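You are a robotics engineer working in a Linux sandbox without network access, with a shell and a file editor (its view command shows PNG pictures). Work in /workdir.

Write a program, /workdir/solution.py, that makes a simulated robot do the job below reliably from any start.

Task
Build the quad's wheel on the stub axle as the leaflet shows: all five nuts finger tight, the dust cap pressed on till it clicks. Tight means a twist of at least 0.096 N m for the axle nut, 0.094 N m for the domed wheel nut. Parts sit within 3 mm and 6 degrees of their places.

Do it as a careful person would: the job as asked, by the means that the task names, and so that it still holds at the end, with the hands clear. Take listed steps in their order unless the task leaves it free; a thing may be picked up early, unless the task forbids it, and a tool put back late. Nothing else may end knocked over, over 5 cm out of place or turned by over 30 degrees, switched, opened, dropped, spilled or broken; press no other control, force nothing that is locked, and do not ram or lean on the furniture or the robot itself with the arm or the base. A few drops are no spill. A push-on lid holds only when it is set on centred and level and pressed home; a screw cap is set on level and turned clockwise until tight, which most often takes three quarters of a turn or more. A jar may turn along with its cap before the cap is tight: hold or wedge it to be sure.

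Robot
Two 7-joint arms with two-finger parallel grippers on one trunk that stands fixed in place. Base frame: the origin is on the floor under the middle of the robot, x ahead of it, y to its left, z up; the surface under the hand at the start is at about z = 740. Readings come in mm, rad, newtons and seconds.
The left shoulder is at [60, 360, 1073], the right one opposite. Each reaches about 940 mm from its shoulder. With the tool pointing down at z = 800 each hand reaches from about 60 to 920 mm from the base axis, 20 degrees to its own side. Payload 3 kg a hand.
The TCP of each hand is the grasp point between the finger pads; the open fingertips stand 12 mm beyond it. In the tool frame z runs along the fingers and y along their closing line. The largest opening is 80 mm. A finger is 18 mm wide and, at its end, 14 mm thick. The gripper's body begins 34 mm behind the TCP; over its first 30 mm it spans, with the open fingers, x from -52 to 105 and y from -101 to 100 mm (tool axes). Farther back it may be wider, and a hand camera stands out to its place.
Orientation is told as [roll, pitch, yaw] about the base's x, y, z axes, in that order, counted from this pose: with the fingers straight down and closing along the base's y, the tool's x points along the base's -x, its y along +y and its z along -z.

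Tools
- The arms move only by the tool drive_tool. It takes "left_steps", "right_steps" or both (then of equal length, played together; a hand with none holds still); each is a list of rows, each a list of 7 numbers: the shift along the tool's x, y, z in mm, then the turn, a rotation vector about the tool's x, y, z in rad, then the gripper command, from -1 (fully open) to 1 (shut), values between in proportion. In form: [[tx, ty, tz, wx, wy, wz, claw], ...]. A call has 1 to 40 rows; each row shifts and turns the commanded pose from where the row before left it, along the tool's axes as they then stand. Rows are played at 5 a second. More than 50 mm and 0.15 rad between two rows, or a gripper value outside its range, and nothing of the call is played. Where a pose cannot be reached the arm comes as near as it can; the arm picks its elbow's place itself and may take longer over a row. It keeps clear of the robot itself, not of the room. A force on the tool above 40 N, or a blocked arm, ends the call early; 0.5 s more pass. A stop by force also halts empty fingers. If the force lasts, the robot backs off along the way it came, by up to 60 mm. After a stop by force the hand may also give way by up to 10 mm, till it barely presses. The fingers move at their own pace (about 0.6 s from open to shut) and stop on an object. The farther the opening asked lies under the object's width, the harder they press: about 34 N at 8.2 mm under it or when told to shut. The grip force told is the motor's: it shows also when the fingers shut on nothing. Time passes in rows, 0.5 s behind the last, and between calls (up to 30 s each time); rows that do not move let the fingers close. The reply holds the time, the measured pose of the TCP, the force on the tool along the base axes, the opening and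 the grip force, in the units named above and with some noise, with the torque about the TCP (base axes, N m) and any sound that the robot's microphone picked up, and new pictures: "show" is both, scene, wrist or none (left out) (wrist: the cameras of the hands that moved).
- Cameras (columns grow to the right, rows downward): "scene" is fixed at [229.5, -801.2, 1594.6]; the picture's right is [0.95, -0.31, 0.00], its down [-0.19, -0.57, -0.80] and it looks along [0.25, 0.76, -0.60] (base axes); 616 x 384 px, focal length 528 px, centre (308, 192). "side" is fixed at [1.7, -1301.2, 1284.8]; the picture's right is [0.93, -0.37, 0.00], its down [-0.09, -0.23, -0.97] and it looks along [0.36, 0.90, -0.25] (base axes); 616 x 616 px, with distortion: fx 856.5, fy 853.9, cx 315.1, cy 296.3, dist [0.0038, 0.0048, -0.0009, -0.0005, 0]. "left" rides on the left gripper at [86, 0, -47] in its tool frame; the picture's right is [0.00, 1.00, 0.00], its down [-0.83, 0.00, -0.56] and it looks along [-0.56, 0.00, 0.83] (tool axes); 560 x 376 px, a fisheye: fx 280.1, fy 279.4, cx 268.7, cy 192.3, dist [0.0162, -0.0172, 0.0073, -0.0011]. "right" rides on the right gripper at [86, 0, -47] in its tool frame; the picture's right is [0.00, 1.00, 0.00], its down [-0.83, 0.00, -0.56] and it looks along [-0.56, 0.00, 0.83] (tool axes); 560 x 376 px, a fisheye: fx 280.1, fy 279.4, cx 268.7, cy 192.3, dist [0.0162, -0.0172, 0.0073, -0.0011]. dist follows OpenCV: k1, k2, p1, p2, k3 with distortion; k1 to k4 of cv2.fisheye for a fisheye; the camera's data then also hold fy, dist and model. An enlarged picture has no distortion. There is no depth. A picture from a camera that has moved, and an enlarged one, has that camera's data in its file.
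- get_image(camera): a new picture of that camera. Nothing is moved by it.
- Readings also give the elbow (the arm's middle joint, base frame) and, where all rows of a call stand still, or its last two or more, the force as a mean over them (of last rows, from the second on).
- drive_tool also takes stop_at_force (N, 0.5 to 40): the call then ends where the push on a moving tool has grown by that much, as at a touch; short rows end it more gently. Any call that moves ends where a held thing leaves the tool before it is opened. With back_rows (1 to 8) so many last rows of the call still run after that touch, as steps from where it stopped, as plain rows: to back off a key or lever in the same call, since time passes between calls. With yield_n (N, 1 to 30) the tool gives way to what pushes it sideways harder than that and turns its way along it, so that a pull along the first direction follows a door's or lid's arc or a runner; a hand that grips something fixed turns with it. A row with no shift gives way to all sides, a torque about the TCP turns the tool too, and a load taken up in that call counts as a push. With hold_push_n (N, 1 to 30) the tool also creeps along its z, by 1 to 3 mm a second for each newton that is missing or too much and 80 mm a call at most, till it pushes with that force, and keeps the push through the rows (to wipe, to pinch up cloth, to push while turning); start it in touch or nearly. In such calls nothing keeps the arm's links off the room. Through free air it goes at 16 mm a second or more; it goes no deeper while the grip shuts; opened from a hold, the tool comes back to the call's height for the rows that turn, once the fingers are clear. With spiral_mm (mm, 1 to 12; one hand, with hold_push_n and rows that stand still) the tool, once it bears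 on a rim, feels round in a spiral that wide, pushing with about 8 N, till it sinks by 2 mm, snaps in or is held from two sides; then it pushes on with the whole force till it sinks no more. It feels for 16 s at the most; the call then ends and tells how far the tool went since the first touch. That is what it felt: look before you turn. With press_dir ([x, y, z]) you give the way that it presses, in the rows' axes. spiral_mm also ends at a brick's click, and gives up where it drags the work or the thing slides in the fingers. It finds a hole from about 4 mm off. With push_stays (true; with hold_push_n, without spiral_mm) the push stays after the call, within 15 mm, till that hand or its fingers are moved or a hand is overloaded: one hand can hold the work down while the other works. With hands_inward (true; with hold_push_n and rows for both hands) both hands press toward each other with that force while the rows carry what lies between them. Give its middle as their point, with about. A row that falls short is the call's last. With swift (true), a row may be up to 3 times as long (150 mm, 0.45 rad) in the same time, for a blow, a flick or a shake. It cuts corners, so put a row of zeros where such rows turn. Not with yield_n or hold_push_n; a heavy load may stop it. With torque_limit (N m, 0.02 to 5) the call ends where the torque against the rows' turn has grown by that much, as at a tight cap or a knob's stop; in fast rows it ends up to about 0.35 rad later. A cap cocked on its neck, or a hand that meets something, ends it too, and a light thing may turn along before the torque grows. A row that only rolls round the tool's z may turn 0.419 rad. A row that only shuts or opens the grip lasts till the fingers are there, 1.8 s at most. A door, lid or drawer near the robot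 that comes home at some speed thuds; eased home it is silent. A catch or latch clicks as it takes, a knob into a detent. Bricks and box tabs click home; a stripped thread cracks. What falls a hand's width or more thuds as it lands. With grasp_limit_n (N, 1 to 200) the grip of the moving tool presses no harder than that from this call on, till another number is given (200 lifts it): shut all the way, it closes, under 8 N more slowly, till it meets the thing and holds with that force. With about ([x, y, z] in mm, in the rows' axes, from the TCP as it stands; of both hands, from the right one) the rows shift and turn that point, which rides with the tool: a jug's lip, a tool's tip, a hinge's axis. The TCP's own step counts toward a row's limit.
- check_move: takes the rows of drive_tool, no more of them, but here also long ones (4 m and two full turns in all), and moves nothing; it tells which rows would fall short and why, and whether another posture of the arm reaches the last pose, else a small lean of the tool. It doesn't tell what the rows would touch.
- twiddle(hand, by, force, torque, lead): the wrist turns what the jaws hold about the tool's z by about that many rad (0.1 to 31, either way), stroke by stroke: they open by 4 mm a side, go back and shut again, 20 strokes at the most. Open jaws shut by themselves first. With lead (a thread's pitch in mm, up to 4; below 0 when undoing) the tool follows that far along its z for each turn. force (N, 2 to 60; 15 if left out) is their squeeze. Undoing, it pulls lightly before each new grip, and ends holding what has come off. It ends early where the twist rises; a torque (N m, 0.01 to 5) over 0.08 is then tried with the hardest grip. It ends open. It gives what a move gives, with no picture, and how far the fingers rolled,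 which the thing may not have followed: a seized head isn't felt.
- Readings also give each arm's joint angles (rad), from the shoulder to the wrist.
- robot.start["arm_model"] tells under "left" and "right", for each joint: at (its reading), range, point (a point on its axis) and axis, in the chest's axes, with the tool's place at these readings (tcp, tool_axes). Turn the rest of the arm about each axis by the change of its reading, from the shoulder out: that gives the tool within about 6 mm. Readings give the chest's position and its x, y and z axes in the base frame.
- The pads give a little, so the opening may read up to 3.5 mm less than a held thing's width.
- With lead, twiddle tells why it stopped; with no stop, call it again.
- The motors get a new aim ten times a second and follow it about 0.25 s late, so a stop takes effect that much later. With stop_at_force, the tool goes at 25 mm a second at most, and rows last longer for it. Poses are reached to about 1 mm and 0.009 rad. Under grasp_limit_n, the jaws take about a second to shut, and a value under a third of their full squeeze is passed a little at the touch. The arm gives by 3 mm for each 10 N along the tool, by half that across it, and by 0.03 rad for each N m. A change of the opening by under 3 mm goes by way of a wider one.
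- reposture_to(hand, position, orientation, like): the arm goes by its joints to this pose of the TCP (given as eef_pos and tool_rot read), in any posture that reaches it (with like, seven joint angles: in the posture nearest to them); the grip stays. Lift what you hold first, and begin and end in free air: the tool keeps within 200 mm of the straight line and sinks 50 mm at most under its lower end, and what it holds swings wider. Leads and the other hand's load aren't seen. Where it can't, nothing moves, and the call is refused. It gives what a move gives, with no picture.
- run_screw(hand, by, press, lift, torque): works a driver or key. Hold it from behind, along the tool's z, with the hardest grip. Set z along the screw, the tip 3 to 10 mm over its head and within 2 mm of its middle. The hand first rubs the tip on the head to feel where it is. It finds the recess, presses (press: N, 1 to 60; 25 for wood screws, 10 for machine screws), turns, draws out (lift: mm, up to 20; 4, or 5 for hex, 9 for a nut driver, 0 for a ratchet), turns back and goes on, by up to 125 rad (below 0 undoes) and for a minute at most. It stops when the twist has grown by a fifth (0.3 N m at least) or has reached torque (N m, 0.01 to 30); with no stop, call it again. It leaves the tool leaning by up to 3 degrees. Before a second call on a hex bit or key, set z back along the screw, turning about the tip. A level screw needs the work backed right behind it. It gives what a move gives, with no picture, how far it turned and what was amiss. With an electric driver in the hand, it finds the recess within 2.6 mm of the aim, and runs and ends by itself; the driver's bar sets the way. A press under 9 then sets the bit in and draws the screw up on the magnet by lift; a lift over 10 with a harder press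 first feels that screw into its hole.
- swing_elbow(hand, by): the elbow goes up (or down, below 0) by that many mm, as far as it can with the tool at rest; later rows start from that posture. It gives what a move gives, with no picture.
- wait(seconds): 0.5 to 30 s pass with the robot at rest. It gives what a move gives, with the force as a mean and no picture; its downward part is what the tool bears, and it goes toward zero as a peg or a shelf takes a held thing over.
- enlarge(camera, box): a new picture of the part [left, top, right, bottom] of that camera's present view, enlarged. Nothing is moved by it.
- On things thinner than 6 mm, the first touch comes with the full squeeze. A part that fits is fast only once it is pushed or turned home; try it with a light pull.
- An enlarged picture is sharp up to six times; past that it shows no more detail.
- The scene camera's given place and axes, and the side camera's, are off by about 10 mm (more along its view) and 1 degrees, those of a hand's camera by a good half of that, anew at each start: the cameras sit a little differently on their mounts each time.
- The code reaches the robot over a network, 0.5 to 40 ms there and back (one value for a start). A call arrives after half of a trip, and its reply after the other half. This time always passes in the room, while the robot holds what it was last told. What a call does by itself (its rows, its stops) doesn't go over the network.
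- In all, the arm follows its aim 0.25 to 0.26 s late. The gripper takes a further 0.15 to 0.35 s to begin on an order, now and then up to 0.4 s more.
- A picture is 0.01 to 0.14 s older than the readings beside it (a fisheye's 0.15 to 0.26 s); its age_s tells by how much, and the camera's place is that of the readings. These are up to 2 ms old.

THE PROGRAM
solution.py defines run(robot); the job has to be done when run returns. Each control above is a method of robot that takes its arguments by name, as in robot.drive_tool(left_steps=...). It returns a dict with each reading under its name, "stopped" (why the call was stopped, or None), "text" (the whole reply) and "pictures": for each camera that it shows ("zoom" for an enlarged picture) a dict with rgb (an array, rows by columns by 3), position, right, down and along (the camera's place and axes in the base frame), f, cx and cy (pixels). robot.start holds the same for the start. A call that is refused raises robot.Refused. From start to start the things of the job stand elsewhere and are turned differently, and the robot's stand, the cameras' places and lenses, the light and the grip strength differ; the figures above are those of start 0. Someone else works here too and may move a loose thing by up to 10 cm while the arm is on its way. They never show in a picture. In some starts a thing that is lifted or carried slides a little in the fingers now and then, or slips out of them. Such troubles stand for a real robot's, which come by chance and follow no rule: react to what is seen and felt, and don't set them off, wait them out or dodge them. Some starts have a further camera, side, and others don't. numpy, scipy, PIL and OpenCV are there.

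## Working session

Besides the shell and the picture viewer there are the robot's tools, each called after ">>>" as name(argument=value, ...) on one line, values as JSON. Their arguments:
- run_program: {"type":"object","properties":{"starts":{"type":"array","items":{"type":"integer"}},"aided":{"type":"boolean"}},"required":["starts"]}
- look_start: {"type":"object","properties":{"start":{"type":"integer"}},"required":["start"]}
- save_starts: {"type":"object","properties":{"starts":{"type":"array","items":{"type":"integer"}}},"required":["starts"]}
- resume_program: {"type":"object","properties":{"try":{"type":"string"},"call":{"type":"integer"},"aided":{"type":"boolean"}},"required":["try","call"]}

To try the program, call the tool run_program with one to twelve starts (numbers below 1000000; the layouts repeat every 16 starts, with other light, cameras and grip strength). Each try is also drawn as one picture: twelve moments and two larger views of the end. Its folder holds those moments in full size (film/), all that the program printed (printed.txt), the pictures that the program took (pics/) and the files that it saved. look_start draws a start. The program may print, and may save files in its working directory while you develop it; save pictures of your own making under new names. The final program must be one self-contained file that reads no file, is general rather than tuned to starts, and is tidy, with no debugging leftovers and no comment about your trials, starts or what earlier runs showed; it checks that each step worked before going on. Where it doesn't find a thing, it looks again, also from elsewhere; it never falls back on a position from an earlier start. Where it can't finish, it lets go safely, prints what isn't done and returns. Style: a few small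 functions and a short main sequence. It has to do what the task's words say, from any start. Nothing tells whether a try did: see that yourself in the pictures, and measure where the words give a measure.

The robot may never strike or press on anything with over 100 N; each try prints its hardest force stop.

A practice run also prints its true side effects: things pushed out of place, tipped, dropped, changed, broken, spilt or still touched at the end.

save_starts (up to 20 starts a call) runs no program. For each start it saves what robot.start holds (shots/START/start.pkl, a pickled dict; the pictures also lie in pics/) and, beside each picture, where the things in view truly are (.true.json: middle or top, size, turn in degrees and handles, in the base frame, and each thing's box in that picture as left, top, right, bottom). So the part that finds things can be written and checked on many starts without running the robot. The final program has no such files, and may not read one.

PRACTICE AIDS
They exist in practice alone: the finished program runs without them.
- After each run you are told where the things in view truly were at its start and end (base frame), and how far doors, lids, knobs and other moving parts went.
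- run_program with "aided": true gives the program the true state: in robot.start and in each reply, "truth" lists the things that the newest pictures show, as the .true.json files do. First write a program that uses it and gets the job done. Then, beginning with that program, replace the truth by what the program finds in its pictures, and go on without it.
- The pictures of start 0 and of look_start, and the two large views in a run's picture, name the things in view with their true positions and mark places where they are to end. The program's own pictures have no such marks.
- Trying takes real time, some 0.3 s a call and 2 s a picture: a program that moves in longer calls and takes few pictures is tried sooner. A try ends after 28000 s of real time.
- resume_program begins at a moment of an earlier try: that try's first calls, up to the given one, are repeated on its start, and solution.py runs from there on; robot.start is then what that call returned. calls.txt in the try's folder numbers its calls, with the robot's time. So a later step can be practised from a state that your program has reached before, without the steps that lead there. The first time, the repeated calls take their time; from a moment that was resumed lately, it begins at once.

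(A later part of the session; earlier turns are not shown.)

```bash
cd /workdir && cat src/f_work.py src/g_build.py my/dev.py
```

```text
# ---------------------------------------------------------------- finding, taking and moving parts

CRUISE, CARRY = 175, 105                        # above the table: an empty hand's TCP, a carried part's underside
TUCK = 0.35                                     # a clockwise roll swings the left elbow out, so it starts tucked in
TILES = [(110, 230), (110, 30), (110, -170), (110, -370), (-110, -370), (-110, -170), (-110, 30), (-110, 230)]
VIEWPOINTS = [(0, 0, 330), (-25, 40, 310), (25, -40, 350)]      # each new survey shifts its tiles and its distance
WALL_SIDE = 195                                 # how far left of the axle the camera may aim, to stay off the wall


def survey(bench):
    """Looks over the whole bench and lists the loose parts anew."""
    hand, views = bench.left, []
    if apart(bench.right.tcp, bench.right.home) > 20:
        park(bench, bench.right)
    *shift, distance = VIEWPOINTS[bench.surveys % len(VIEWPOINTS)]
    bench.surveys += 1
    hand.grip(80)
    hand.swing(bench.axle + 280 * UP, hand.bearing(bench.axle))
    middles = [bench.axle + [*np.add(tile, shift), 0] for tile in TILES]
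    for middle in sorted(middles, key=lambda place: apart(place, hand.shoulder) < 580):
        near = apart(middle, hand.shoulder) < 580
        for pose in [(0, -LENS_PITCH)] if near else [(-np.pi, LENS_PITCH), (-np.pi, 0.85)]:
            if hand.point_camera(np.minimum(middle, bench.axle + [999, WALL_SIDE, 0]), distance, *pose):
                break
        TAG[0] = "wide"; wide = hand.look(middle, 400); TAG[0] = "tile"  # dev
        views.append((wide, hand.look(middle, 165), middle))
    hand.swing(bench.axle + 280 * UP, hand.bearing(bench.axle), tuck=TUCK)
    bench.take_stock(views)
    bench.map_floor(views)
    say(bench, "survey: missing", [k.name for k in KINDS if bench.missing(k)])  # dev


def park(bench, hand):
    hand.rise(bench.axle[2] + CRUISE)
    hand.swing(hand.home, 0)


def approach(bench, grasp, above):
    """Takes the empty hand from on high to a pose over a grasp; it turns where there is room for that."""
    hand, high = grasp.hand, bench.axle[2] + CRUISE
    other = bench.right if hand is bench.left else bench.left
    if apart(other.tcp, other.home) > 20:
        park(bench, other)
    hand.rise(high)
    station, wrist = bench.axle + CRUISE * UP if hand is bench.left else hand.home, grasp.yaw - hand.bearing(grasp.tcp)
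    if apart(hand.tcp, station) > 80 and apart(hand.tcp, hand.home) > 20:
        hand.go(station, hand.yaw + hand.bearing(station) - hand.bearing(hand.tcp), rest=0)
    hand.swing(station, hand.bearing(station) + wrist, tuck=(TUCK + 0.15 * wrist) * (hand is bench.left))
    hand.go([*grasp.tcp[:2], high], grasp.yaw, grasp.lean, rest=0)
    hand.go(grasp.tcp + above * UP, grasp.yaw, grasp.lean, step=25, rest=3)


def close_on(kind, pose, grasp):
    """Lowers the open hand from just over a part and grips it."""
    hand = grasp.hand
    if hand.lower(grasp.tcp + UP, 5, grasp.lean):
        raise Trouble(f"the fingers met something on their way to the {kind.name}")
    hand.trim(grasp.tcp, grasp.yaw, grasp.lean)
    hand.grip(grasp.width + 12 if kind.inside else 0)
    if abs(hand.width - grasp.width) > 3.5:
        NOTES.append(f"width {hand.width}")  # dev
        hand.grip(opening(kind, grasp.width))
        raise Trouble(f"the fingers missed the {kind.name}")
    hand.load = Load(kind, (pose[:3] - hand.tcp) @ hand.R * [1, 0, 1], pose[3] - hand.yaw, hand.width, pose)


def take(bench, part, grasp):
    """Looks at the part from close by, grips it and lifts it."""
    hand, kind = grasp.hand, part.kind
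    hand.rise(bench.axle[2] + CRUISE)
    hand.grip(opening(kind, grasp.width))
    approach(bench, grasp, max(62 - kind.tips, 40))
    TAG[0] = "hover " + kind.name  # dev
    pose, share = fit([hand.look(part.pose[:3] + kind.height / 2 * UP, kind.radius + 12)], kind, part.pose, reach=2.5)
    say(bench, "hover", kind.name, hand.side, pose[:2], pose[:2] - part.pose[:2], round(share, 2), "gap", round(grasp.gap, 1), "lean", round(np.linalg.norm(grasp.lean), 2), truth_near(bench, pose))  # dev
    if share < 0.7:
        raise Trouble(f"the {kind.name} is no longer where it was seen")
    grasp = grasp.moved(part.pose, pose)
    hand.go([*grasp.tcp[:2], bench.axle[2] + TIP + max(kind.height + 6, 34)], grasp.yaw, grasp.lean, step=12, rest=0)
    close_on(kind, pose, grasp)
    bench.parts.remove(part)
    hand.rise(hand.tcp[2] + 10, step=6)
    hand.rise(hand.tcp[2] + CARRY - 10)


def held_pose(hand):
    return np.r_[hand.tcp + hand.R @ hand.load.offset, hand.yaw + hand.load.turn, 0, 0]


def carry(bench, hand, place, yaw, lean=(0, 0, 0)):
    """Brings the held part on high over a place; returns the TCP that puts its underside at that place."""
    tcp = place - attitude(yaw, lean) @ hand.load.offset
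    over = np.r_[tcp[:2], tcp[2] - place[2] + bench.axle[2] + CARRY]
    hand.rise(over[2] - 2)
    hand.go(over, hand.yaw + hand.bearing(tcp) - hand.bearing(hand.tcp), lean, step=30, rest=0)
    hand.go(over, yaw, lean, rest=2)
    return tcp


def release(hand):
    hand.grip(max(10.5, opening(hand.load.kind, hand.load.width + 1)))      # never so narrow as to clamp the axle


def set_down(bench, hand, pose):
    """Puts the held part on the table at a pose."""
    turn = pose[3] - held_pose(hand)[3]
    lean = rot(turn * UP) @ hand.lean
    tcp = carry(bench, hand, pose[:3], hand.yaw + turn, lean)
    hand.go(tcp + 18 * UP, lean=lean, step=20)
    hand.lower(tcp - 5 * UP, 4, lean, step=2)
    bench.parts.append(Part(hand.load.kind, np.r_[held_pose(hand)[:2], pose[2], held_pose(hand)[3:]]))
    release(hand)
    hand.rise(hand.tcp[2] + 30, step=12)


def ferry(bench, part):
    """Moves a part to where the left hand can take it upright; a neighbour that hems it in goes first."""
    def best_grasp(part, without):
        return max((bench.grasp(hand, part.kind, part.pose, bench.posts(without), LEANS)
                    for hand in (bench.left, bench.right)), key=lambda grasp: grasp.worth)

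    grasp = best_grasp(part, [part])
    if grasp.gap < 3:
        neighbours = [(other, best_grasp(other, [other])) for other in bench.parts
                      if other is not part and apart(other.pose, part.pose) < other.kind.radius + 110]
        part, grasp = max([(part, grasp)] + [choice for choice in neighbours if choice[1].gap > 3],
                          key=lambda choice: best_grasp(part, [part, choice[0]]).gap)
    if grasp.gap < 1:
        raise Trouble(f"no hand can get at the {part.kind.name}")
    spot = bench.free_spot(part, grasp)
    take(bench, part, grasp)
    set_down(bench, grasp.hand, spot)


def direct_grasp(bench, part, wheel=None):
    """The left hand's upright grasp on a part, beside that wheel; it has no gap where the part lies under it."""
    grasp = bench.grasp(bench.left, part.kind, part.pose, bench.posts([part], wheel))
    grasp.gap = min(grasp.gap, apart(part.pose, bench.axle) - (wheel or bench.wheel)[0] - part.kind.radius)
    return grasp


def fetch(bench, kind):
    """Ends with a part of this kind upright in the left hand."""
    for _ in range(4):
        choices = [(part, direct_grasp(bench, part)) for part in bench.parts if part.kind is kind]
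        if not choices:
            raise Trouble(f"no {kind.name} was found")
        part, grasp = max(choices, key=lambda choice: choice[1].gap)
        if grasp.gap > 4:
            return take(bench, part, grasp)
        ferry(bench, part)
    raise Trouble(f"the {kind.name} could not be brought within reach")


def clear_wheel_room(bench):
    """Moves aside the parts that the growing wheel would cover or hem in."""
    for part in list(bench.parts):
        wheel = bench.wheel_by(part.kind)
        if part in bench.parts and apart(part.pose, bench.axle) < 220 and direct_grasp(bench, part, wheel).gap < 4:
            ferry(bench, part)


def free_hands(bench):
    """After trouble: what a hand still holds goes back to its place and the hands go up. Tells whether one did."""
    put_back = False
    for hand in (bench.left, bench.right):
        if hand.load and hand.load.origin[2] < bench.axle[2] + 15:
            with suppress(Trouble):
                if not hand.move(hand.tcp + 12 * UP, lean=hand.lean, step=3, stop_at_force=12):
                    set_down(bench, hand, hand.load.origin)
                    put_back = True
        if hand.load:
            release(hand)
        hand.rise(bench.axle[2] + CRUISE, step=15)
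    return put_back

# ---------------------------------------------------------------- building the wheel

ENTRY = 89                                      # a part's underside just over the axle's tip
STROKE = 5 * np.pi / 3                          # five flats of a nut: nearly all that the wrist can roll
TIGHT = 0.24                                    # N m; well over what is asked, for the readings are noisy
HUB_TOP = replace(HUB, edges=HUB.edges[1:])     # what still shows of the hub under the rims
ASIDE = [radius * heading(2.4 * k) for k, radius in enumerate(0.45 * np.sqrt(np.arange(22)))]


@dataclass
class Step:
    """A part to be fitted. Heights are above the table."""
    kind: Kind
    seat: float                                 # its underside when it is home
    depth: float                                # its underside when the hand has taken it as far as it can
    lowest: float = 0                           # how low the fingertips may go there
    stud: int = None
    wheel: tuple = None                         # what stands on the plate afterwards


STEPS = [Step(COLLAR, 20, 42), Step(BEARING, 28, 42), Step(TUBE, 38, 38), Step(HUB, 28, 28, wheel=WITH_HUB),
         Step(BEARING, 58, 68.5, 74.2), Step(AXLE_NUT, 68.5, 78, 74.2), Step(LOWER_RIM, 43, 61, wheel=WITH_RIM),
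         Step(TYRE, 36, 36, wheel=WITH_TYRE), Step(UPPER_RIM, 65, 65),
         *(Step(DOMED_NUT, 68, 75, 88, stud) for stud in (0, 2, 1, 3)), Step(CAP, 69, 69)]
NUTS = (AXLE_NUT, DOMED_NUT)


def target(bench, step):
    """Where on the table's plane the step's part belongs."""
    if bench.hub is None or step.kind is AXLE_NUT:
        return bench.axle
    return np.r_[(bench.hub if step.stud is None else studs(bench.hub)[step.stud])[:2], bench.axle[2]]


def easy_yaw(hand, place):
    """A yaw near the present one that leaves the wrist room to turn either way."""
    return np.clip(hand.yaw - hand.bearing(hand.tcp), -2.4, 0.9) + hand.bearing(place)


def look_at_wheel(bench, place, radius, turn):
    """Two pictures of a place on the wheel, from either side."""
    hand, views = bench.left, []
    hand.rise(bench.axle[2] + 135, step=15)
    yaw = easy_yaw(hand, bench.axle) + turn
    for side in (-1, 1):
        hand.go(bench.axle + 150 * UP + attitude(yaw) @ [-25, 55 * side, 0], yaw, rest=3)
        views.append(hand.look(place, radius))
        views[-1].axle = bench.axle
    return views


def track_hub(bench, views):
    """Notes the hub's pose, for it has play and turns freely; tells whether the pictures show it."""
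    pose, share = best_fit(views, HUB_TOP, bench.axle + 28 * UP, free=(0, 1, 2, 3))
    say(bench, "  hub", pose[:3] - bench.axle, round(np.degrees(pose[3])), round(share, 2))  # dev
    if share > 0.5:
        bench.hub = np.r_[pose[:3], nearest(pose[3], bench.hub[3], np.pi / 2), 0, 0]
    return share > 0.5


def find_on_wheel(bench, step):
    """The pose of the step's part on the wheel: on its seat or, by a second look from elsewhere, caught higher up."""
    kind = step.kind
    for turn, top in ((0, step.seat), (-0.8, AXLE_TIP)):
        middle, half = (step.seat + top + kind.height) / 2, min(kind.radius, 63) + 12 + (top - step.seat) / 2
        TAG[0] = "wheel " + kind.name  # dev
        views = look_at_wheel(bench, bench.axle + middle * UP, half if bench.hub is None else max(half, 55), turn)
        if bench.hub is None or track_hub(bench, views):
            pose, share = max((best_fit(views, kind, target(bench, step) + z * UP, free=(0, 1, 2, 3))
                               for z in np.arange(step.seat, top + 1, 3)), key=lambda found: found[1])
            say(bench, "inspect", kind.name, pose[:3] - target(bench, step) - step.seat * UP, round(share, 2), truth_near(bench, pose, 5)[-2:])  # dev
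            if share > 0.52 and apart(pose, target(bench, step)) < 3:
                return pose
    raise Trouble(f"the {kind.name} is not to be seen on the wheel")


def is_home(bench, step, pose):
    return abs(pose[2] - bench.axle[2] - step.seat) < 2.5


def work_yaw(bench, step, turn):
    """The hand's yaw on the wheel, for a part that is turned by `turn` in the hand."""
    hand, place = bench.left, target(bench, step)
    if step.kind in NUTS:
        return hand.bearing(place) + 1.85
    if bench.hub is None:
        return easy_yaw(hand, place)
    return nearest(bench.hub[3] - (turn if step.kind.period else np.pi / 4), easy_yaw(hand, place), np.pi / 2)


def bring(bench, step):
    """Fetches the step's part and holds it just over its place."""
    hand, kind = bench.left, step.kind
    fetch(bench, kind)
    tcp = carry(bench, hand, target(bench, step) + ENTRY * UP, work_yaw(bench, step, hand.load.turn))
    held = held_pose(hand)
    TAG[0] = "held " + kind.name  # dev
    pose, share = fit([hand.look(held[:3] + kind.height / 2 * UP, min(kind.radius, 70) + 12)], kind, held)
    say(bench, "held", kind.name, (pose[:3] - held[:3]) @ hand.R, round(pose[3] - held[3], 2), round(share, 2), "w", hand.width, held[:3] - [0, 0, 740], truth_held(bench, kind, held))  # dev
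    if share < 0.55 or apart(pose, held) > 2.2:
        raise Trouble(f"the {kind.name} has slid in the fingers")
    hand.go(tcp, step=10)


def take_on_wheel(bench, step, pose):
    """Grips a part where it is caught on the wheel."""
    hand, kind = bench.left, step.kind
    tips = max(pose[2] + kind.tips, bench.axle[2] + step.lowest + 0.5)
    yaw = work_yaw(bench, step, 0)
    if kind.period:
        yaw = nearest(pose[3] + kind.period / 2, yaw - kind.period / 2, kind.period)
    hand.grip(kind.width + 6.5 if kind in NUTS else opening(kind, kind.width))
    hand.go([*pose[:2], bench.axle[2] + 125 + TIP], yaw)
    close_on(kind, pose, Grasp(hand, np.r_[pose[:2], tips + TIP], yaw, np.zeros(3), kind.width))


def sink(bench, step):
    """Lowers the held part to its depth. Where it catches on an edge, it is lifted and tried a little aside."""
    hand = bench.left
    end = target(bench, step) + step.depth * UP - attitude(hand.yaw) @ hand.load.offset
    aim, edge, tries = end, np.inf, 0
    while hand.lower(aim - UP, 3.5, step=1) and hand.tcp[2] > end[2] + 2.2:
        say(bench, "  peck", hand.tcp - end, hand.force)  # dev
        if hand.tcp[2] < edge - 2.5:
            end, edge, tries = aim, hand.tcp[2], 0
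        if tries == len(ASIDE):
            raise Trouble(f"the {step.kind.name} did not go down")
        aim, tries = end + ASIDE[tries], tries + 1
        hand.move([*aim[:2], hand.tcp[2] + 2], rest=0)
    say(bench, "sunk", held_pose(hand)[:3] - target(bench, step) - step.depth * UP, hand.force)  # dev


def let_go(bench, step):
    """Releases the part; the hub, and the bearing in it, are first centred on the axle."""
    hand = bench.left
    if step.kind in (HUB, BEARING) and bench.hub is not None:
        hand.trim(np.r_[(bench.axle - hand.R @ hand.load.offset)[:2], hand.tcp[2]], within=0.4)
    release(hand)


def catch_thread(bench, step):
    """Turns the held nut on its thread till a light pull shows that it has caught."""
    hand, first = bench.left, bench.left.yaw
    for _ in range(3):
        sink(bench, step)
        hand.roll(work_yaw(bench, step, 0) - STROKE, hold_push_n=3, torque_limit=0.1)
        say(bench, "first", round(held_pose(hand)[2] - bench.axle[2], 1), round(hand.yaw - first, 2), hand.force, CALLS[-1][-1][:100])  # dev
        if hand.move(hand.tcp + 4 * UP, step=1, stop_at_force=3):
            return
        hand.roll(first)
    raise Trouble(f"the {step.kind.name} did not catch its thread")


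def regrip(hand, kind, tcp, yaw, squeeze, within):
    hand.grip(kind.width + 6.5)
    hand.roll(yaw)
    hand.trim(tcp, yaw, within=within)
    hand.grip(kind.width - squeeze)
    if abs(hand.width - kind.width) > 3:
        NOTES.append(f"width {hand.width}")  # dev
        hand.grip(kind.width + 6.5)
        raise Trouble(f"the fingers missed the {kind.name}")


def tighten(hand, kind):
    """Turns on in small steps till the wrist feels the twist of a tight nut; tells whether it came."""
    T = []  # dev
    for _ in range(24):
        hand.drive([[0, 0, 0, 0, 0, 0.03], [0] * 6])
        T.append(hand.twist)  # dev
        if hand.twist > TIGHT or hand.width < kind.width - 1.8:
            break
    NOTES.append(f"   twists {T} w {hand.width} z {hand.tcp[2] - 752:.1f} F {hand.force}")  # dev
    return hand.twist > TIGHT


def run_down(bench, step):
    """Turns a started nut down in strokes with a light grip, and then tight with a hard one."""
    hand, kind, place = bench.left, step.kind, target(bench, step)
    first, tips = work_yaw(bench, step, 0), hand.tcp[2] - TIP - bench.axle[2]
    for _ in range(14):
        tips = max(tips - 1.4, step.lowest + 0.7)
        tcp = place + (tips + TIP) * UP
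        regrip(hand, kind, tcp, first, 3, 0.9)
        stopped = hand.roll(first - STROKE, torque_limit=0.07)
        say(bench, "  stroke", hand.tcp - tcp, round(tips, 1), round(hand.yaw - first, 2), hand.width, hand.twist, hand.force, CALLS[-1][-1][:50])  # dev
        if stopped:
            regrip(hand, kind, tcp - 0.7 * UP, nearest(hand.yaw, first - 2, np.pi / 3), kind.width, 0.45)
            if tighten(hand, kind):
                return hand.grip(kind.width + 6.5)
    hand.grip(kind.width + 6.5)
    raise Trouble(f"the {kind.name} did not come tight")


def press_home(bench, step):
    """Presses on the cap with shut fingers till it has clicked."""
    hand, top = bench.left, target(bench, step) + (step.seat + CAP.height + TIP) * UP
    hand.rise(top[2] + 12, step=12)
    hand.grip(0)
    for force in (22, 32):
        hand.go(top + 7 * UP, step=15)
        hand.move(top - 16 * UP, step=1.2, stop_at_force=force)
        say(bench, "press", hand.tcp - top, hand.force, CALLS[-1][-1][:60], hand.heard)  # dev
        hand.rise(top[2] + 20, step=12)
        if "snap" in hand.heard or "click" in hand.heard:
            return hand.grip(45)
    raise Trouble("the dust cap did not click")


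def fit_part(bench, step, again):
    """Fits one part. After trouble it may be on the wheel already, where it fell or was left."""
    hand, kind = bench.left, step.kind
    pose = find_on_wheel(bench, step) if again and bench.missing(kind) else None
    if pose is None or kind in NUTS or not is_home(bench, step, pose):
        bring(bench, step) if pose is None else take_on_wheel(bench, step, pose)
        hand.heard = ""
        if kind in NUTS:
            catch_thread(bench, step)
            run_down(bench, step)
        else:
            sink(bench, step)
            let_go(bench, step)
    if kind is CAP:
        press_home(bench, step)
    if not is_home(bench, step, find_on_wheel(bench, step)):
        raise Trouble(f"the {kind.name} is caught above its seat")


def attempt(bench, action):
    """Carries out an action; after trouble it frees the hands, takes stock and tries again."""
    for tries in range(TRIES):
        try:
            return action(tries > 0)
        except Trouble as trouble:
            say(bench, "TROUBLE", trouble, CALLS[-1][-1][:150], bench.left.tcp)  # dev
            if tries == TRIES - 1:
                raise
            if not free_hands(bench):
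                survey(bench)


TRIES = 5


def prepare(robot):
    """Calibrates both wrist cameras on the plate and takes stock of the bench."""
    left, right = Hand(robot, "left"), Hand(robot, "right")
    right.swing(right.home, 0)
    TAG[0] = "cal"  # dev
    bench = Bench(left, right, locate_plate(left))
    park(bench, left)
    TAG[0] = "calR"  # dev
    calibrate(right, look_at_plate(right, bench.plate), bench.plate)
    park(bench, right)
    while bench.surveys < 2 and any(bench.missing(kind) for kind in KINDS):
        survey(bench)
    return bench


def build(bench, steps):
    for step in steps:
        if step.kind is HUB:
            attempt(bench, lambda again: clear_wheel_room(bench))
            bench.hub = np.r_[bench.axle, 0, 0, 0]
        attempt(bench, lambda again: fit_part(bench, step, again))
        bench.due[step.kind] -= 1
        bench.wheel = step.wheel or bench.wheel


def run(robot):
    bench = prepare(robot)
    try:
        build(bench, STEPS)
    except Trouble as trouble:
        print(f"Stopped: {trouble}. Not fitted:", ", ".join(f"{n} {kind.name}" for kind, n in bench.due.items() if n))
        free_hands(bench)
    park(bench, bench.left)


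# ---- dev only
import pickle
np.set_printoptions(precision=2,suppress=True,linewidth=170)
LOG=[]; CALLS=[]; TAG=[""]; TRUTH={}
_look=Hand.look
class _Spy:
    def __init__(s,robot): s.r=robot; s.start=robot.start; s.t=0; s.last=robot.start; s.Refused=robot.Refused; s.truth=[]
    def __getattr__(s,k):
        f=getattr(s.r,k)
        def g(**a):
            s.last=f(**a); s.t=s.last.get("t",s.t)
            if k=="enlarge": s.truth=s.last.get("truth") or []
            else:
                ex=" | ".join(l for l in s.last["text"].split("\n") if l and not l.startswith(("left_","right_","t:","chest","left joints","right joints")))
                CALLS.append((k,{x:(y if "steps" not in x else (len(y),np.sum(y,0).round(2).tolist())) for x,y in a.items()},TAG[0],{x:y for x,y in s.last.items() if x not in ("pictures","text")},ex))
            return s.last
        return g
def look(self,place,radius):
    v=_look(self,place,radius); r=self.robot.last; pic=dict(r["pictures"]["zoom"]); pic["jpg"]=cv2.imencode(".png",pic.pop("rgb"))[1]
    LOG.append(dict(tag=TAG[0],pic=pic,tcp=self.tcp,width=self.width,error=self.error.copy(),place=np.array(place),truth=r.get("truth"),t=self.robot.t,side=self.side,shade=self.table_shade,load=self.load and (self.load.kind.name,self.load.offset,self.load.turn)))
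    return v
Hand.look=look
NOTES=[]
def say(bench,*a):
    NOTES.append(" ".join(str(x) for x in (round(bench.left.robot.t),)+a))
def truth_near(bench,pose,r=12):
    return [(t["name"][-8:],t["centre"][:2],t["foot_top_z"][0]-740,t["yaw"],t["tilt"]) for t in bench.left.robot.truth if apart(t["centre"],pose)<r]
def dump():
    pickle.dump(LOG,open("log.pkl","wb")); pickle.dump(CALLS,open("calls.pkl","wb")); open("notes.txt","w").write("\n".join(NOTES)+"\n")
_run=run
def run(robot):
    robot=_Spy(robot)
    try: _run(robot)
    finally: dump(); print("t",robot.t)
def truth_held(bench,kind,pose):
    return [(t["centre"][:2],t["foot_top_z"][0]-740,t["tilt"]) for t in bench.left.robot.truth if apart(t["centre"],pose)<12 and t["foot_top_z"][0]>820]
```

```bash
cd /workdir && for f in my/a2.py my/a3.py my/a4.py my/ov.py my/sv4.py my/lay.py my/t13.py my/ld.py my/sub.py my/nt.sh my/cc.py my/iz2.py my/mont.py; do echo "=== $f"; cat $f; done; ls; ls my; nproc
```

```text
=== my/a2.py
from ld import *
import re
def axle_of(run):
    L=[l for l in open(f'/workdir/runs/{run}/notes.txt') if l.startswith('CAL left')][-1]
    return np.array([float(x) for x in re.findall(r'-?\d+\.?\d*',L.split('[')[1].split(']')[0])][8:12])
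def surveys(run):
    V=load(run); W=[v for v in V if v.tag=='wide']; T=[V[V.index(w)+1] for w in W]
    return [[(w,t,t.place) for w,t in zip(W[i:i+8],T[i:i+8])] for i in range(0,len(T)-7,8)]
def truths(views):
    out=[]
    for w,t,_ in views:
        for x in (w.truth or [])+(t.truth or []):
            if not any(x['name']==y['name'] and np.linalg.norm(np.subtract(x['centre'],y['centre']))<2.5 for y in out): out.append(x)
    return out
if __name__=='__main__':
  for run in sys.argv[1:]:
    A=axle_of(run); prev=None
    for i,views in enumerate(surveys(run)):
        T=truths(views)
        if prev: print(run,i,[(x['name'].split()[-1] if 'nut' not in x['name'] else x['name'][:5],(np.array(x['centre'])-A[:3]).round().astype(int).tolist(),x['tilt']) for x in T if not any(x['name']==y['name'] and np.linalg.norm(np.subtract(x['centre'],y['centre']))<1.5 for y in prev) and 'leaf' not in x['name']])
        prev=T
=== my/a3.py
from a2 import *
def crop(v,p,r=32,n=200):
    c=v.project(p); h=r*v.f/np.linalg.norm(p-v.pose()[0]); s=n/(2*h)
    return cv2.warpAffine(bgr(v.rgb,1.4),np.array([[s,0,n/2-s*c[0]],[0,s,n/2-s*c[1]]]),(n,n),flags=cv2.INTER_CUBIC)
ims=[];lab=[]
for run,ks,p in (('026_start0',(1,2),[749,230,753]),('026_start0',(0,),[758,278,753]),('026_start9',(1,2),[748,-151,753]),('026_start6',(1,3),[914,274,753]),('026_start6',(3,),[697,284,755]),('026_start6',(2,3),[840,281,746]),('026_start9',(2,),[706,213,755]),('026_start9',(2,),[710,264,756]),('026_start9',(1,),[743,242,826]),('026_start14',(2,3),[874,409,749]),('026_start14',(3,),[673,398,746]),('026_start14',(3,),[699,411,746]),('026_start14',(3,),[886,43,771])):
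    S=surveys(run); p=np.array(p,float)
    for k in ks:
        for w,t,_ in S[k]:
            if t.holds(p[None])[0]: ims.append(crop(t,p,50 if p[2]==771 else 32)); lab.append(f"{run[9:]}/{k}")
print(len(ims)); mont(ims[:40],'m1.png',8,1,lab)
=== my/a4.py
from a2 import *
from ov import overlay
import time
ims=[];lab=[]
for run,ks,p in (('025_start3',(3,4,5),[561,165,740]),('026_start0',(2,3),[714,378,740]),('026_start6',(2,3),[840,281,740]),('026_start9',(2,),[710,264,750]),('026_start14',(3,),[673,398,740]),('026_start14',(3,),[699,411,740])):
    S=surveys(run); p=np.array(p,float)
    for k in ks:
        for w,t,m in S[k]:
            if abs(p-m)[:2].max()<135:
                t0=time.time(); DBG.clear(); F=sightings(t,LYING_NUT,np.r_[m[:2],p[2]],135)
                i=np.argmin([apart(q,p) for q,s in F]); pose,share=F[i]
                print(run,k,len(F),i,pose[:2]-p[:2],round(np.degrees(pose[3])),round(share,2),np.array(DBG[i]),'others',np.array([s for q,s in F if q is not pose][:5]),round(time.time()-t0,2))
                ims.append(overlay(t,LYING_NUT,pose,size=260)); lab.append(f"{share:.2f}")
mont(ims[:24],'m1.png',6,1,lab)
=== my/ov.py
from ld import *
def overlay(v,kind,pose,reach=0.3,size=420,half=None):
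    im=bgr(v.rgb).copy(); E=showing(v,np.vstack(kind.edges),pose); P,T,_=placed(E,pose)
    span=max(1.5,round(reach*v.f/np.linalg.norm(pose[:3]-v.pose()[0])))
    px,n,ok=nearby_edges(v,P,T,span); q=v.project(P)
    c=v.project(pose[:3]+kind.height/2*UP); h=int((half or kind.radius+10)*v.f/np.linalg.norm(pose[:3]-v.pose()[0])); s=size/(2*h)
    M=np.array([[s,0,size/2-s*c[0]],[0,s,size/2-s*c[1]]]); im=cv2.warpAffine(im,M,(size,size),flags=cv2.INTER_CUBIC)
    for p,o in zip(q,ok): cv2.circle(im,tuple(np.round((p-c)*s+size/2).astype(int).tolist()),1,(0,255,0) if o else (0,0,255),-1)
    return im
=== my/sv4.py
import sys,time; sys.path.insert(0,'/workdir/my')
from ld import *
class R: start=pickle.load(open('/workdir/shots/0/start.pkl','rb'))
L,Rh=Hand(R,'left'),Hand(R,'right'); out=[]
for run in sys.argv[1:]:
    V=load(run); t=time.time(); T=[v for v in V if v.tag=='tile'][:8]; W=[v for v in V if v.tag=='wide'][:8]
    A=np.mean([v.place for v in T],0)+[0,70,0]
    b=Bench(L,Rh,np.r_[A,0]); views=[(w,v,v.place) for w,v in zip(W,T)]
    b.take_stock(views); b.map_floor(views); print(run,A,'time',round(time.time()-t,1),'missing',[k.name for k in KINDS if b.missing(k)])
    im=np.zeros(b.from_low.shape+(3,),np.uint8); im[b.from_edge>0]=(60,120,60); im[b.from_low==0]=(0,200,255); im[b.from_tall==0]=(60,60,200); im=cv2.resize(im,None,fx=1.1,fy=1.1,interpolation=0)
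    px=lambda p:tuple(int(c) for c in ((p[:2]-b.grid[0,0,:2])/CELL*1.1)[::-1])
    for p in b.parts: cv2.circle(im,px(p.pose),int(p.kind.radius/CELL*1.1),(255,255,255),1)
    cv2.circle(im,px(A),40,(255,200,0),1)
    out.append(im); t=time.time()
    order=[COLLAR,BEARING,TUBE,HUB,AXLE_NUT,LOWER_RIM,TYRE,UPPER_RIM,DOMED_NUT,CAP]
    for p in sorted(b.parts,key=lambda p:order.index(p.kind)):
        g=b.grasp(L,p.kind,p.pose,b.posts([p],b.wheel_by(p.kind))); s=''
        if g.gap<5:
            G=[b.grasp(h,p.kind,p.pose,b.posts([p]),LEANS) for h in (L,Rh)]
            for q in G: s+=f" | {q.hand.side} gap {q.gap:.1f} tilt {np.linalg.norm(q.lean):.2f} rel {q.yaw-q.hand.bearing(p.pose):.2f}"
            q=max(G,key=lambda q:min(q.gap,10)-15*np.linalg.norm(q.lean))
            try: f=b.free_spot(p,q); cv2.circle(im,px(f),int(p.kind.radius/CELL*1.1),(0,255,255),1); cv2.line(im,px(f),px(p.pose),(0,255,255))
            except Trouble as e: f=np.zeros(2); print(e)
            print('   ',p.kind.name,p.pose[:2].round(),round(g.gap,1),s,f[:2].round())
        b.parts.remove(p)
    print('    plan time',round(time.time()-t,1))
mont(out,'/workdir/my/m1.png',4,1)
=== my/lay.py
import json,glob,numpy as np,pickle
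from PIL import Image,ImageDraw
ims=[]
for s in range(16):
    th={}
    for f in glob.glob(f'shots/{s}/pics/*.true.json'):
        for t in json.load(open(f))['things']:
            th[(t['name'],round(t['centre'][0]),round(t['centre'][1]))]=t
    st=pickle.load(open(f'shots/{s}/start.pkl','rb'))
    sh=np.add(st['chest position'],st['arm_model']['left']['point'][0]); shr=np.add(st['chest position'],st['arm_model']['right']['point'][0])
    print(s,'sh',sh.round(),len(th),[ (k[0][:14],k[1],k[2]) for k in th if 'axle' in k[0] and 'nut' not in k[0]])
    im=Image.new('RGB',(400,400),'white'); d=ImageDraw.Draw(im)
    P=lambda x,y:(200-(y-150)*0.33,390-(x-250)*0.33*1.0-100)
    for k,t in th.items():
        r=max(t['size'][:2])/2*0.33; u,v=P(k[1],k[2]); d.ellipse([u-r,v-r,u+r,v+r],outline='red' if 'rim' in k[0] else 'black'); 
        nm=k[0].split()[-1][:4]; 
        if 'rim' in k[0]: nm='LO' if t['tilt']>90 else 'UP'
        d.text((u+r,v-5),nm,fill='blue')
    for c,R in ((sh,690),(sh,790),(shr,690),(shr,790)):
        u,v=P(*c[:2]); r=R*0.33; d.ellipse([u-r,v-r,u+r,v+r],outline='green')
    d.text((2,2),str(s),fill='black'); ims.append(im)
M=Image.new('RGB',(1600,1200),'white')
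for i,im in enumerate(ims): M.paste(im.crop((0,0,400,300)),((i%4)*400,(i//4)*300))
M.save('my/m2.png')
=== my/t13.py

def _drop(bench,kind,rng):
    best=None
    for part in [p for p in bench.parts if p.kind is kind]:
        g=max((bench.grasp(h,kind,part.pose,bench.posts([part]),(0,0.25,-0.25,0.38)) for h in (bench.left,bench.right)),key=lambda g:g.worth+3*(g.hand is bench.left))
        if g.gap>3 and (best is None or g.worth>best[1].worth): best=part,g
    if not best: return say(bench,"skip",kind.name)
    part,grasp=best; hand=grasp.hand
    hand.rise(bench.axle[2]+CRUISE); hand.grip(opening(kind,grasp.width)); approach(bench,grasp,max(62-kind.tips,40))
    pose,share=fit([hand.look(part.pose[:3]+kind.height/2*UP,kind.radius+12)],kind,part.pose,reach=2.5)
    bench.parts.remove(part)
    if share<0.6: return say(bench,"gone",kind.name,share)
    grasp=grasp.moved(part.pose,pose)
    hand.go([*grasp.tcp[:2],bench.axle[2]+TIP+max(kind.height+6,34)],grasp.yaw,grasp.lean,step=12,rest=0)
    hand.lower(grasp.tcp,5,grasp.lean); hand.grip(grasp.width+12 if kind.inside else 0); hand.rise(hand.tcp[2]+10,step=6)
    loose=1-(hand.width+(-4 if kind.inside else 5))/40
    phase=rng.choice(["rise","carry","carry","end"]) if hand is bench.left else rng.choice(["rise","carry"])
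    def play(way,count,k):
        rows=[[*map(float,hand.R.T@way/count),0,0,0,float(loose if i>=k else hand.claw)] for i in range(count)]+[[0]*6+[float(loose)]]*4
        hand.claw=float(loose); hand.read(hand.robot.drive_tool(**{hand.side+"_steps":rows}))
    if phase=="rise": k=rng.integers(1,4); play(95*UP,4,k); count=4
    else:
        hand.rise(hand.tcp[2]+95)
        way=(bench.axle-pose[:3])*[1,1,0]*(1 if hand is bench.left else 0.4)+[*rng.normal(0,1.5,2),0]
        count=int(np.linalg.norm(way)/30)+1; k=count if phase=="end" else rng.integers(0,count); play(way,count,k)
    hand.rise(bench.axle[2]+CRUISE)
    if phase=="end": hand.swing(hand.home,0)
    hand.robot.wait(seconds=2)
    T=hand.robot.get_image(camera="scene").get("truth") or []
    key=kind.name.split()[-1] if kind not in NUTS+(LOWER_RIM,) else {AXLE_NUT:"axle nut",DOMED_NUT:"wheel nut",LOWER_RIM:"rim"}[kind]
    say(bench,"DROP",kind.name,phase,k,count,"from",(pose[:2]-bench.axle[:2]).round(),[((np.array(t["centre"])-bench.axle).round().tolist(),t["tilt"]) for t in T if key in t["name"] and not any(apart(t["centre"],p.pose)<4 for p in bench.parts)])
def _run(robot):
    bench=prepare(robot); rng=np.random.default_rng(int(bench.axle[0]*100))
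    for group in ([COLLAR,BEARING,TUBE,CAP],[BEARING,COLLAR,DOMED_NUT,AXLE_NUT,TUBE],[COLLAR,BEARING,DOMED_NUT,LOWER_RIM,HUB]):
        for kind in group:
            try: _drop(bench,kind,rng)
            except Trouble as e: say(bench,"TROUBLE",e); free_hands(bench)
        survey(bench)
=== my/ld.py
import sys,pickle,cv2,numpy as np,importlib.util,glob
sys.path.insert(0,'/workdir/my')
from mont import mont
np.set_printoptions(precision=2,suppress=True,linewidth=170)
class S: pass
ns={'__name__':'ld'}
for f in sorted(glob.glob('/workdir/src/*.py')): exec(compile(open(f).read(),f,'exec'),ns)
globals().update({k:v for k,v in ns.items() if not k.startswith('__')})
def load(run):
    out=[]
    for e in pickle.load(open(glob.glob(f'/workdir/runs/{run}/log.pkl')[0],'rb')):
        h=S(); h.tcp=e['tcp']; h.width=e['width']; h.error=e['error']; h.table_shade=None; p=dict(e['pic']); p['rgb']=cv2.imdecode(p['jpg'],1)
        v=View(p,h); v.tag=e['tag']; v.place=e['place']; v.truth=e['truth']; v.t=e['t']; v.side=e['side']; out.append(v)
    for side,tag in (('left','cal'),('right','calR')):
        c=[v for v in out if v.side==side][1 if side=='left' else 0:][:6]
        if c:
            sh=table_shade(c)
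            for v in out:
                if v.side==side: v.table_shade=sh
    return out
def bgr(im,g=1.3): return np.clip(im[...,::-1]*g,0,255).astype(np.uint8)
=== my/sub.py
def sub(f,a,b):
    f='/workdir/src/'+f if '/' not in f else f
    s=open(f).read(); assert s.count(a)==1,(f,a,s.count(a)); open(f,'w').write(s.replace(a,b))
=== my/nt.sh
grep -v "  peck\|  stroke\|^CAL\|^TOUCH\|  hub \|twists" runs/$1/notes.txt | sed -e 's/  */ /g' -e 's/stopped in row [0-9]* (left hand)://' -e 's/; the commanded pose[a-z A-Z,'"'"']*//' | cut -c1-${2:-150}
=== my/cc.py
import pickle,sys,numpy as np
np.set_printoptions(precision=1,suppress=True,linewidth=200)
C=pickle.load(open(f'/workdir/runs/{sys.argv[1]}/calls.pkl','rb')); t0,t1=float(sys.argv[2]),float(sys.argv[3]); st=int(sys.argv[4]) if len(sys.argv)>4 else 1
for i,(k,a,tag,r,ex) in enumerate(C):
    if t0<=r['t']<=t1 and i%st==0:
        side='right' if 'right_steps' in a or a.get('hand')=='right' else 'left'
        s=a.get(side+'_steps'); o={x:y for x,y in a.items() if 'steps' not in x}
        print(f"{r['t']:.1f}",side[0],(s[0],s[1][:6],round(s[1][6]/s[0],2)) if s else k,o or '',np.array(r[side+'_eef_pos'])-[0,0,752],np.round(r[side+'_tool_rot'],2).tolist(),'w',r[side+'_width'],'g',r[side+'_gripper_force'],'F',r[side+'_ft_force'],'T',r[side+'_wrist_torque'][2],ex[:110])
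=== my/iz2.py
from ld import *
import re
def axle_of(run):
    L=[l for l in open(f'/workdir/runs/{run}/notes.txt') if l.startswith('CAL left')][-1]
    return np.array([float(x) for x in re.findall(r'-?\d+\.?\d*',L.split('[')[1].split(']')[0])][8:11])
for run in sys.argv[1:]:
    V=[v for v in load(run) if v.tag.startswith('wheel')]; ax=axle_of(run)
    for a,b in zip(V[::2],V[1::2]):
        a.axle=b.axle=ax
        out=[]
        for k,z in ((COLLAR,20),(BEARING,28),(TUBE,38),(HUB,28),(BEARING,58),(AXLE_NUT,68.5),(LOWER_RIM,43),(TYRE,36),(UPPER_RIM,65),(CAP,69)):
            p,s=best_fit([a,b],k,ax+z*UP,free=(0,1,2,3)); out.append(f"{k.name[-6:]} {s:.2f}/{p[2]-ax[2]-z:+.1f}")
        print(run[:3],a.tag,'|',' '.join(out))
=== my/mont.py
import sys, cv2, numpy as np
def mont(files, out, cols=3, scale=1.0, labels=None):
    ims=[cv2.imread(f) if isinstance(f,str) else f for f in files]
    h=max(i.shape[0] for i in ims); w=max(i.shape[1] for i in ims)
    rows=(len(ims)+cols-1)//cols
    M=np.zeros((rows*h,cols*w,3),np.uint8)
    for k,i in enumerate(ims):
        r,c=divmod(k,cols); M[r*h:r*h+i.shape[0],c*w:c*w+i.shape[1]]=i
        lab = labels[k] if labels else (files[k].split('/')[-1][:-4] if isinstance(files[k],str) else str(k))
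        cv2.putText(M,str(lab),(c*w+4,r*h+16),0,0.55,(0,255,255),1,cv2.LINE_AA)
    if scale!=1: M=cv2.resize(M,None,fx=scale,fy=scale,interpolation=cv2.INTER_AREA)
    cv2.imwrite(out,M)
if __name__=='__main__':
    mont(sys.argv[4:], sys.argv[1], int(sys.argv[2]), float(sys.argv[3]))
mk.sh
my
pics
runs
shots
solution.py
src
src_022
src_025
start0
a1.py
a2.py
a3.py
a4.py
cal0.py
cal1.py
cal2.py
cal3.pkl
cal3.py
cal4.py
cal5.py
cal_full.npy
cal_s0.npy
cc.py
cl.py
core1.py
dev.py
e1.py
e2.py
e3.py
el.py
elb.py
err.py
geo.py
geo2.py
geo3.py
gs.py
iz.py
iz2.py
lay.py
ld.py
lib0.py
m1.png
m2.png
mont.py
nt.sh
ov.py
r1.py
r2.py
rs.py
show1.py
steps1.py
sub.py
sv1.py
sv2.py
sv3.py
sv4.py
t1.py
t10.py
t11.py
t12.py
t13.py
t2.py
t3.py
t4.py
t5.py
t6.py
t7.py
t8.py
t9.py
vis0.py
2
```

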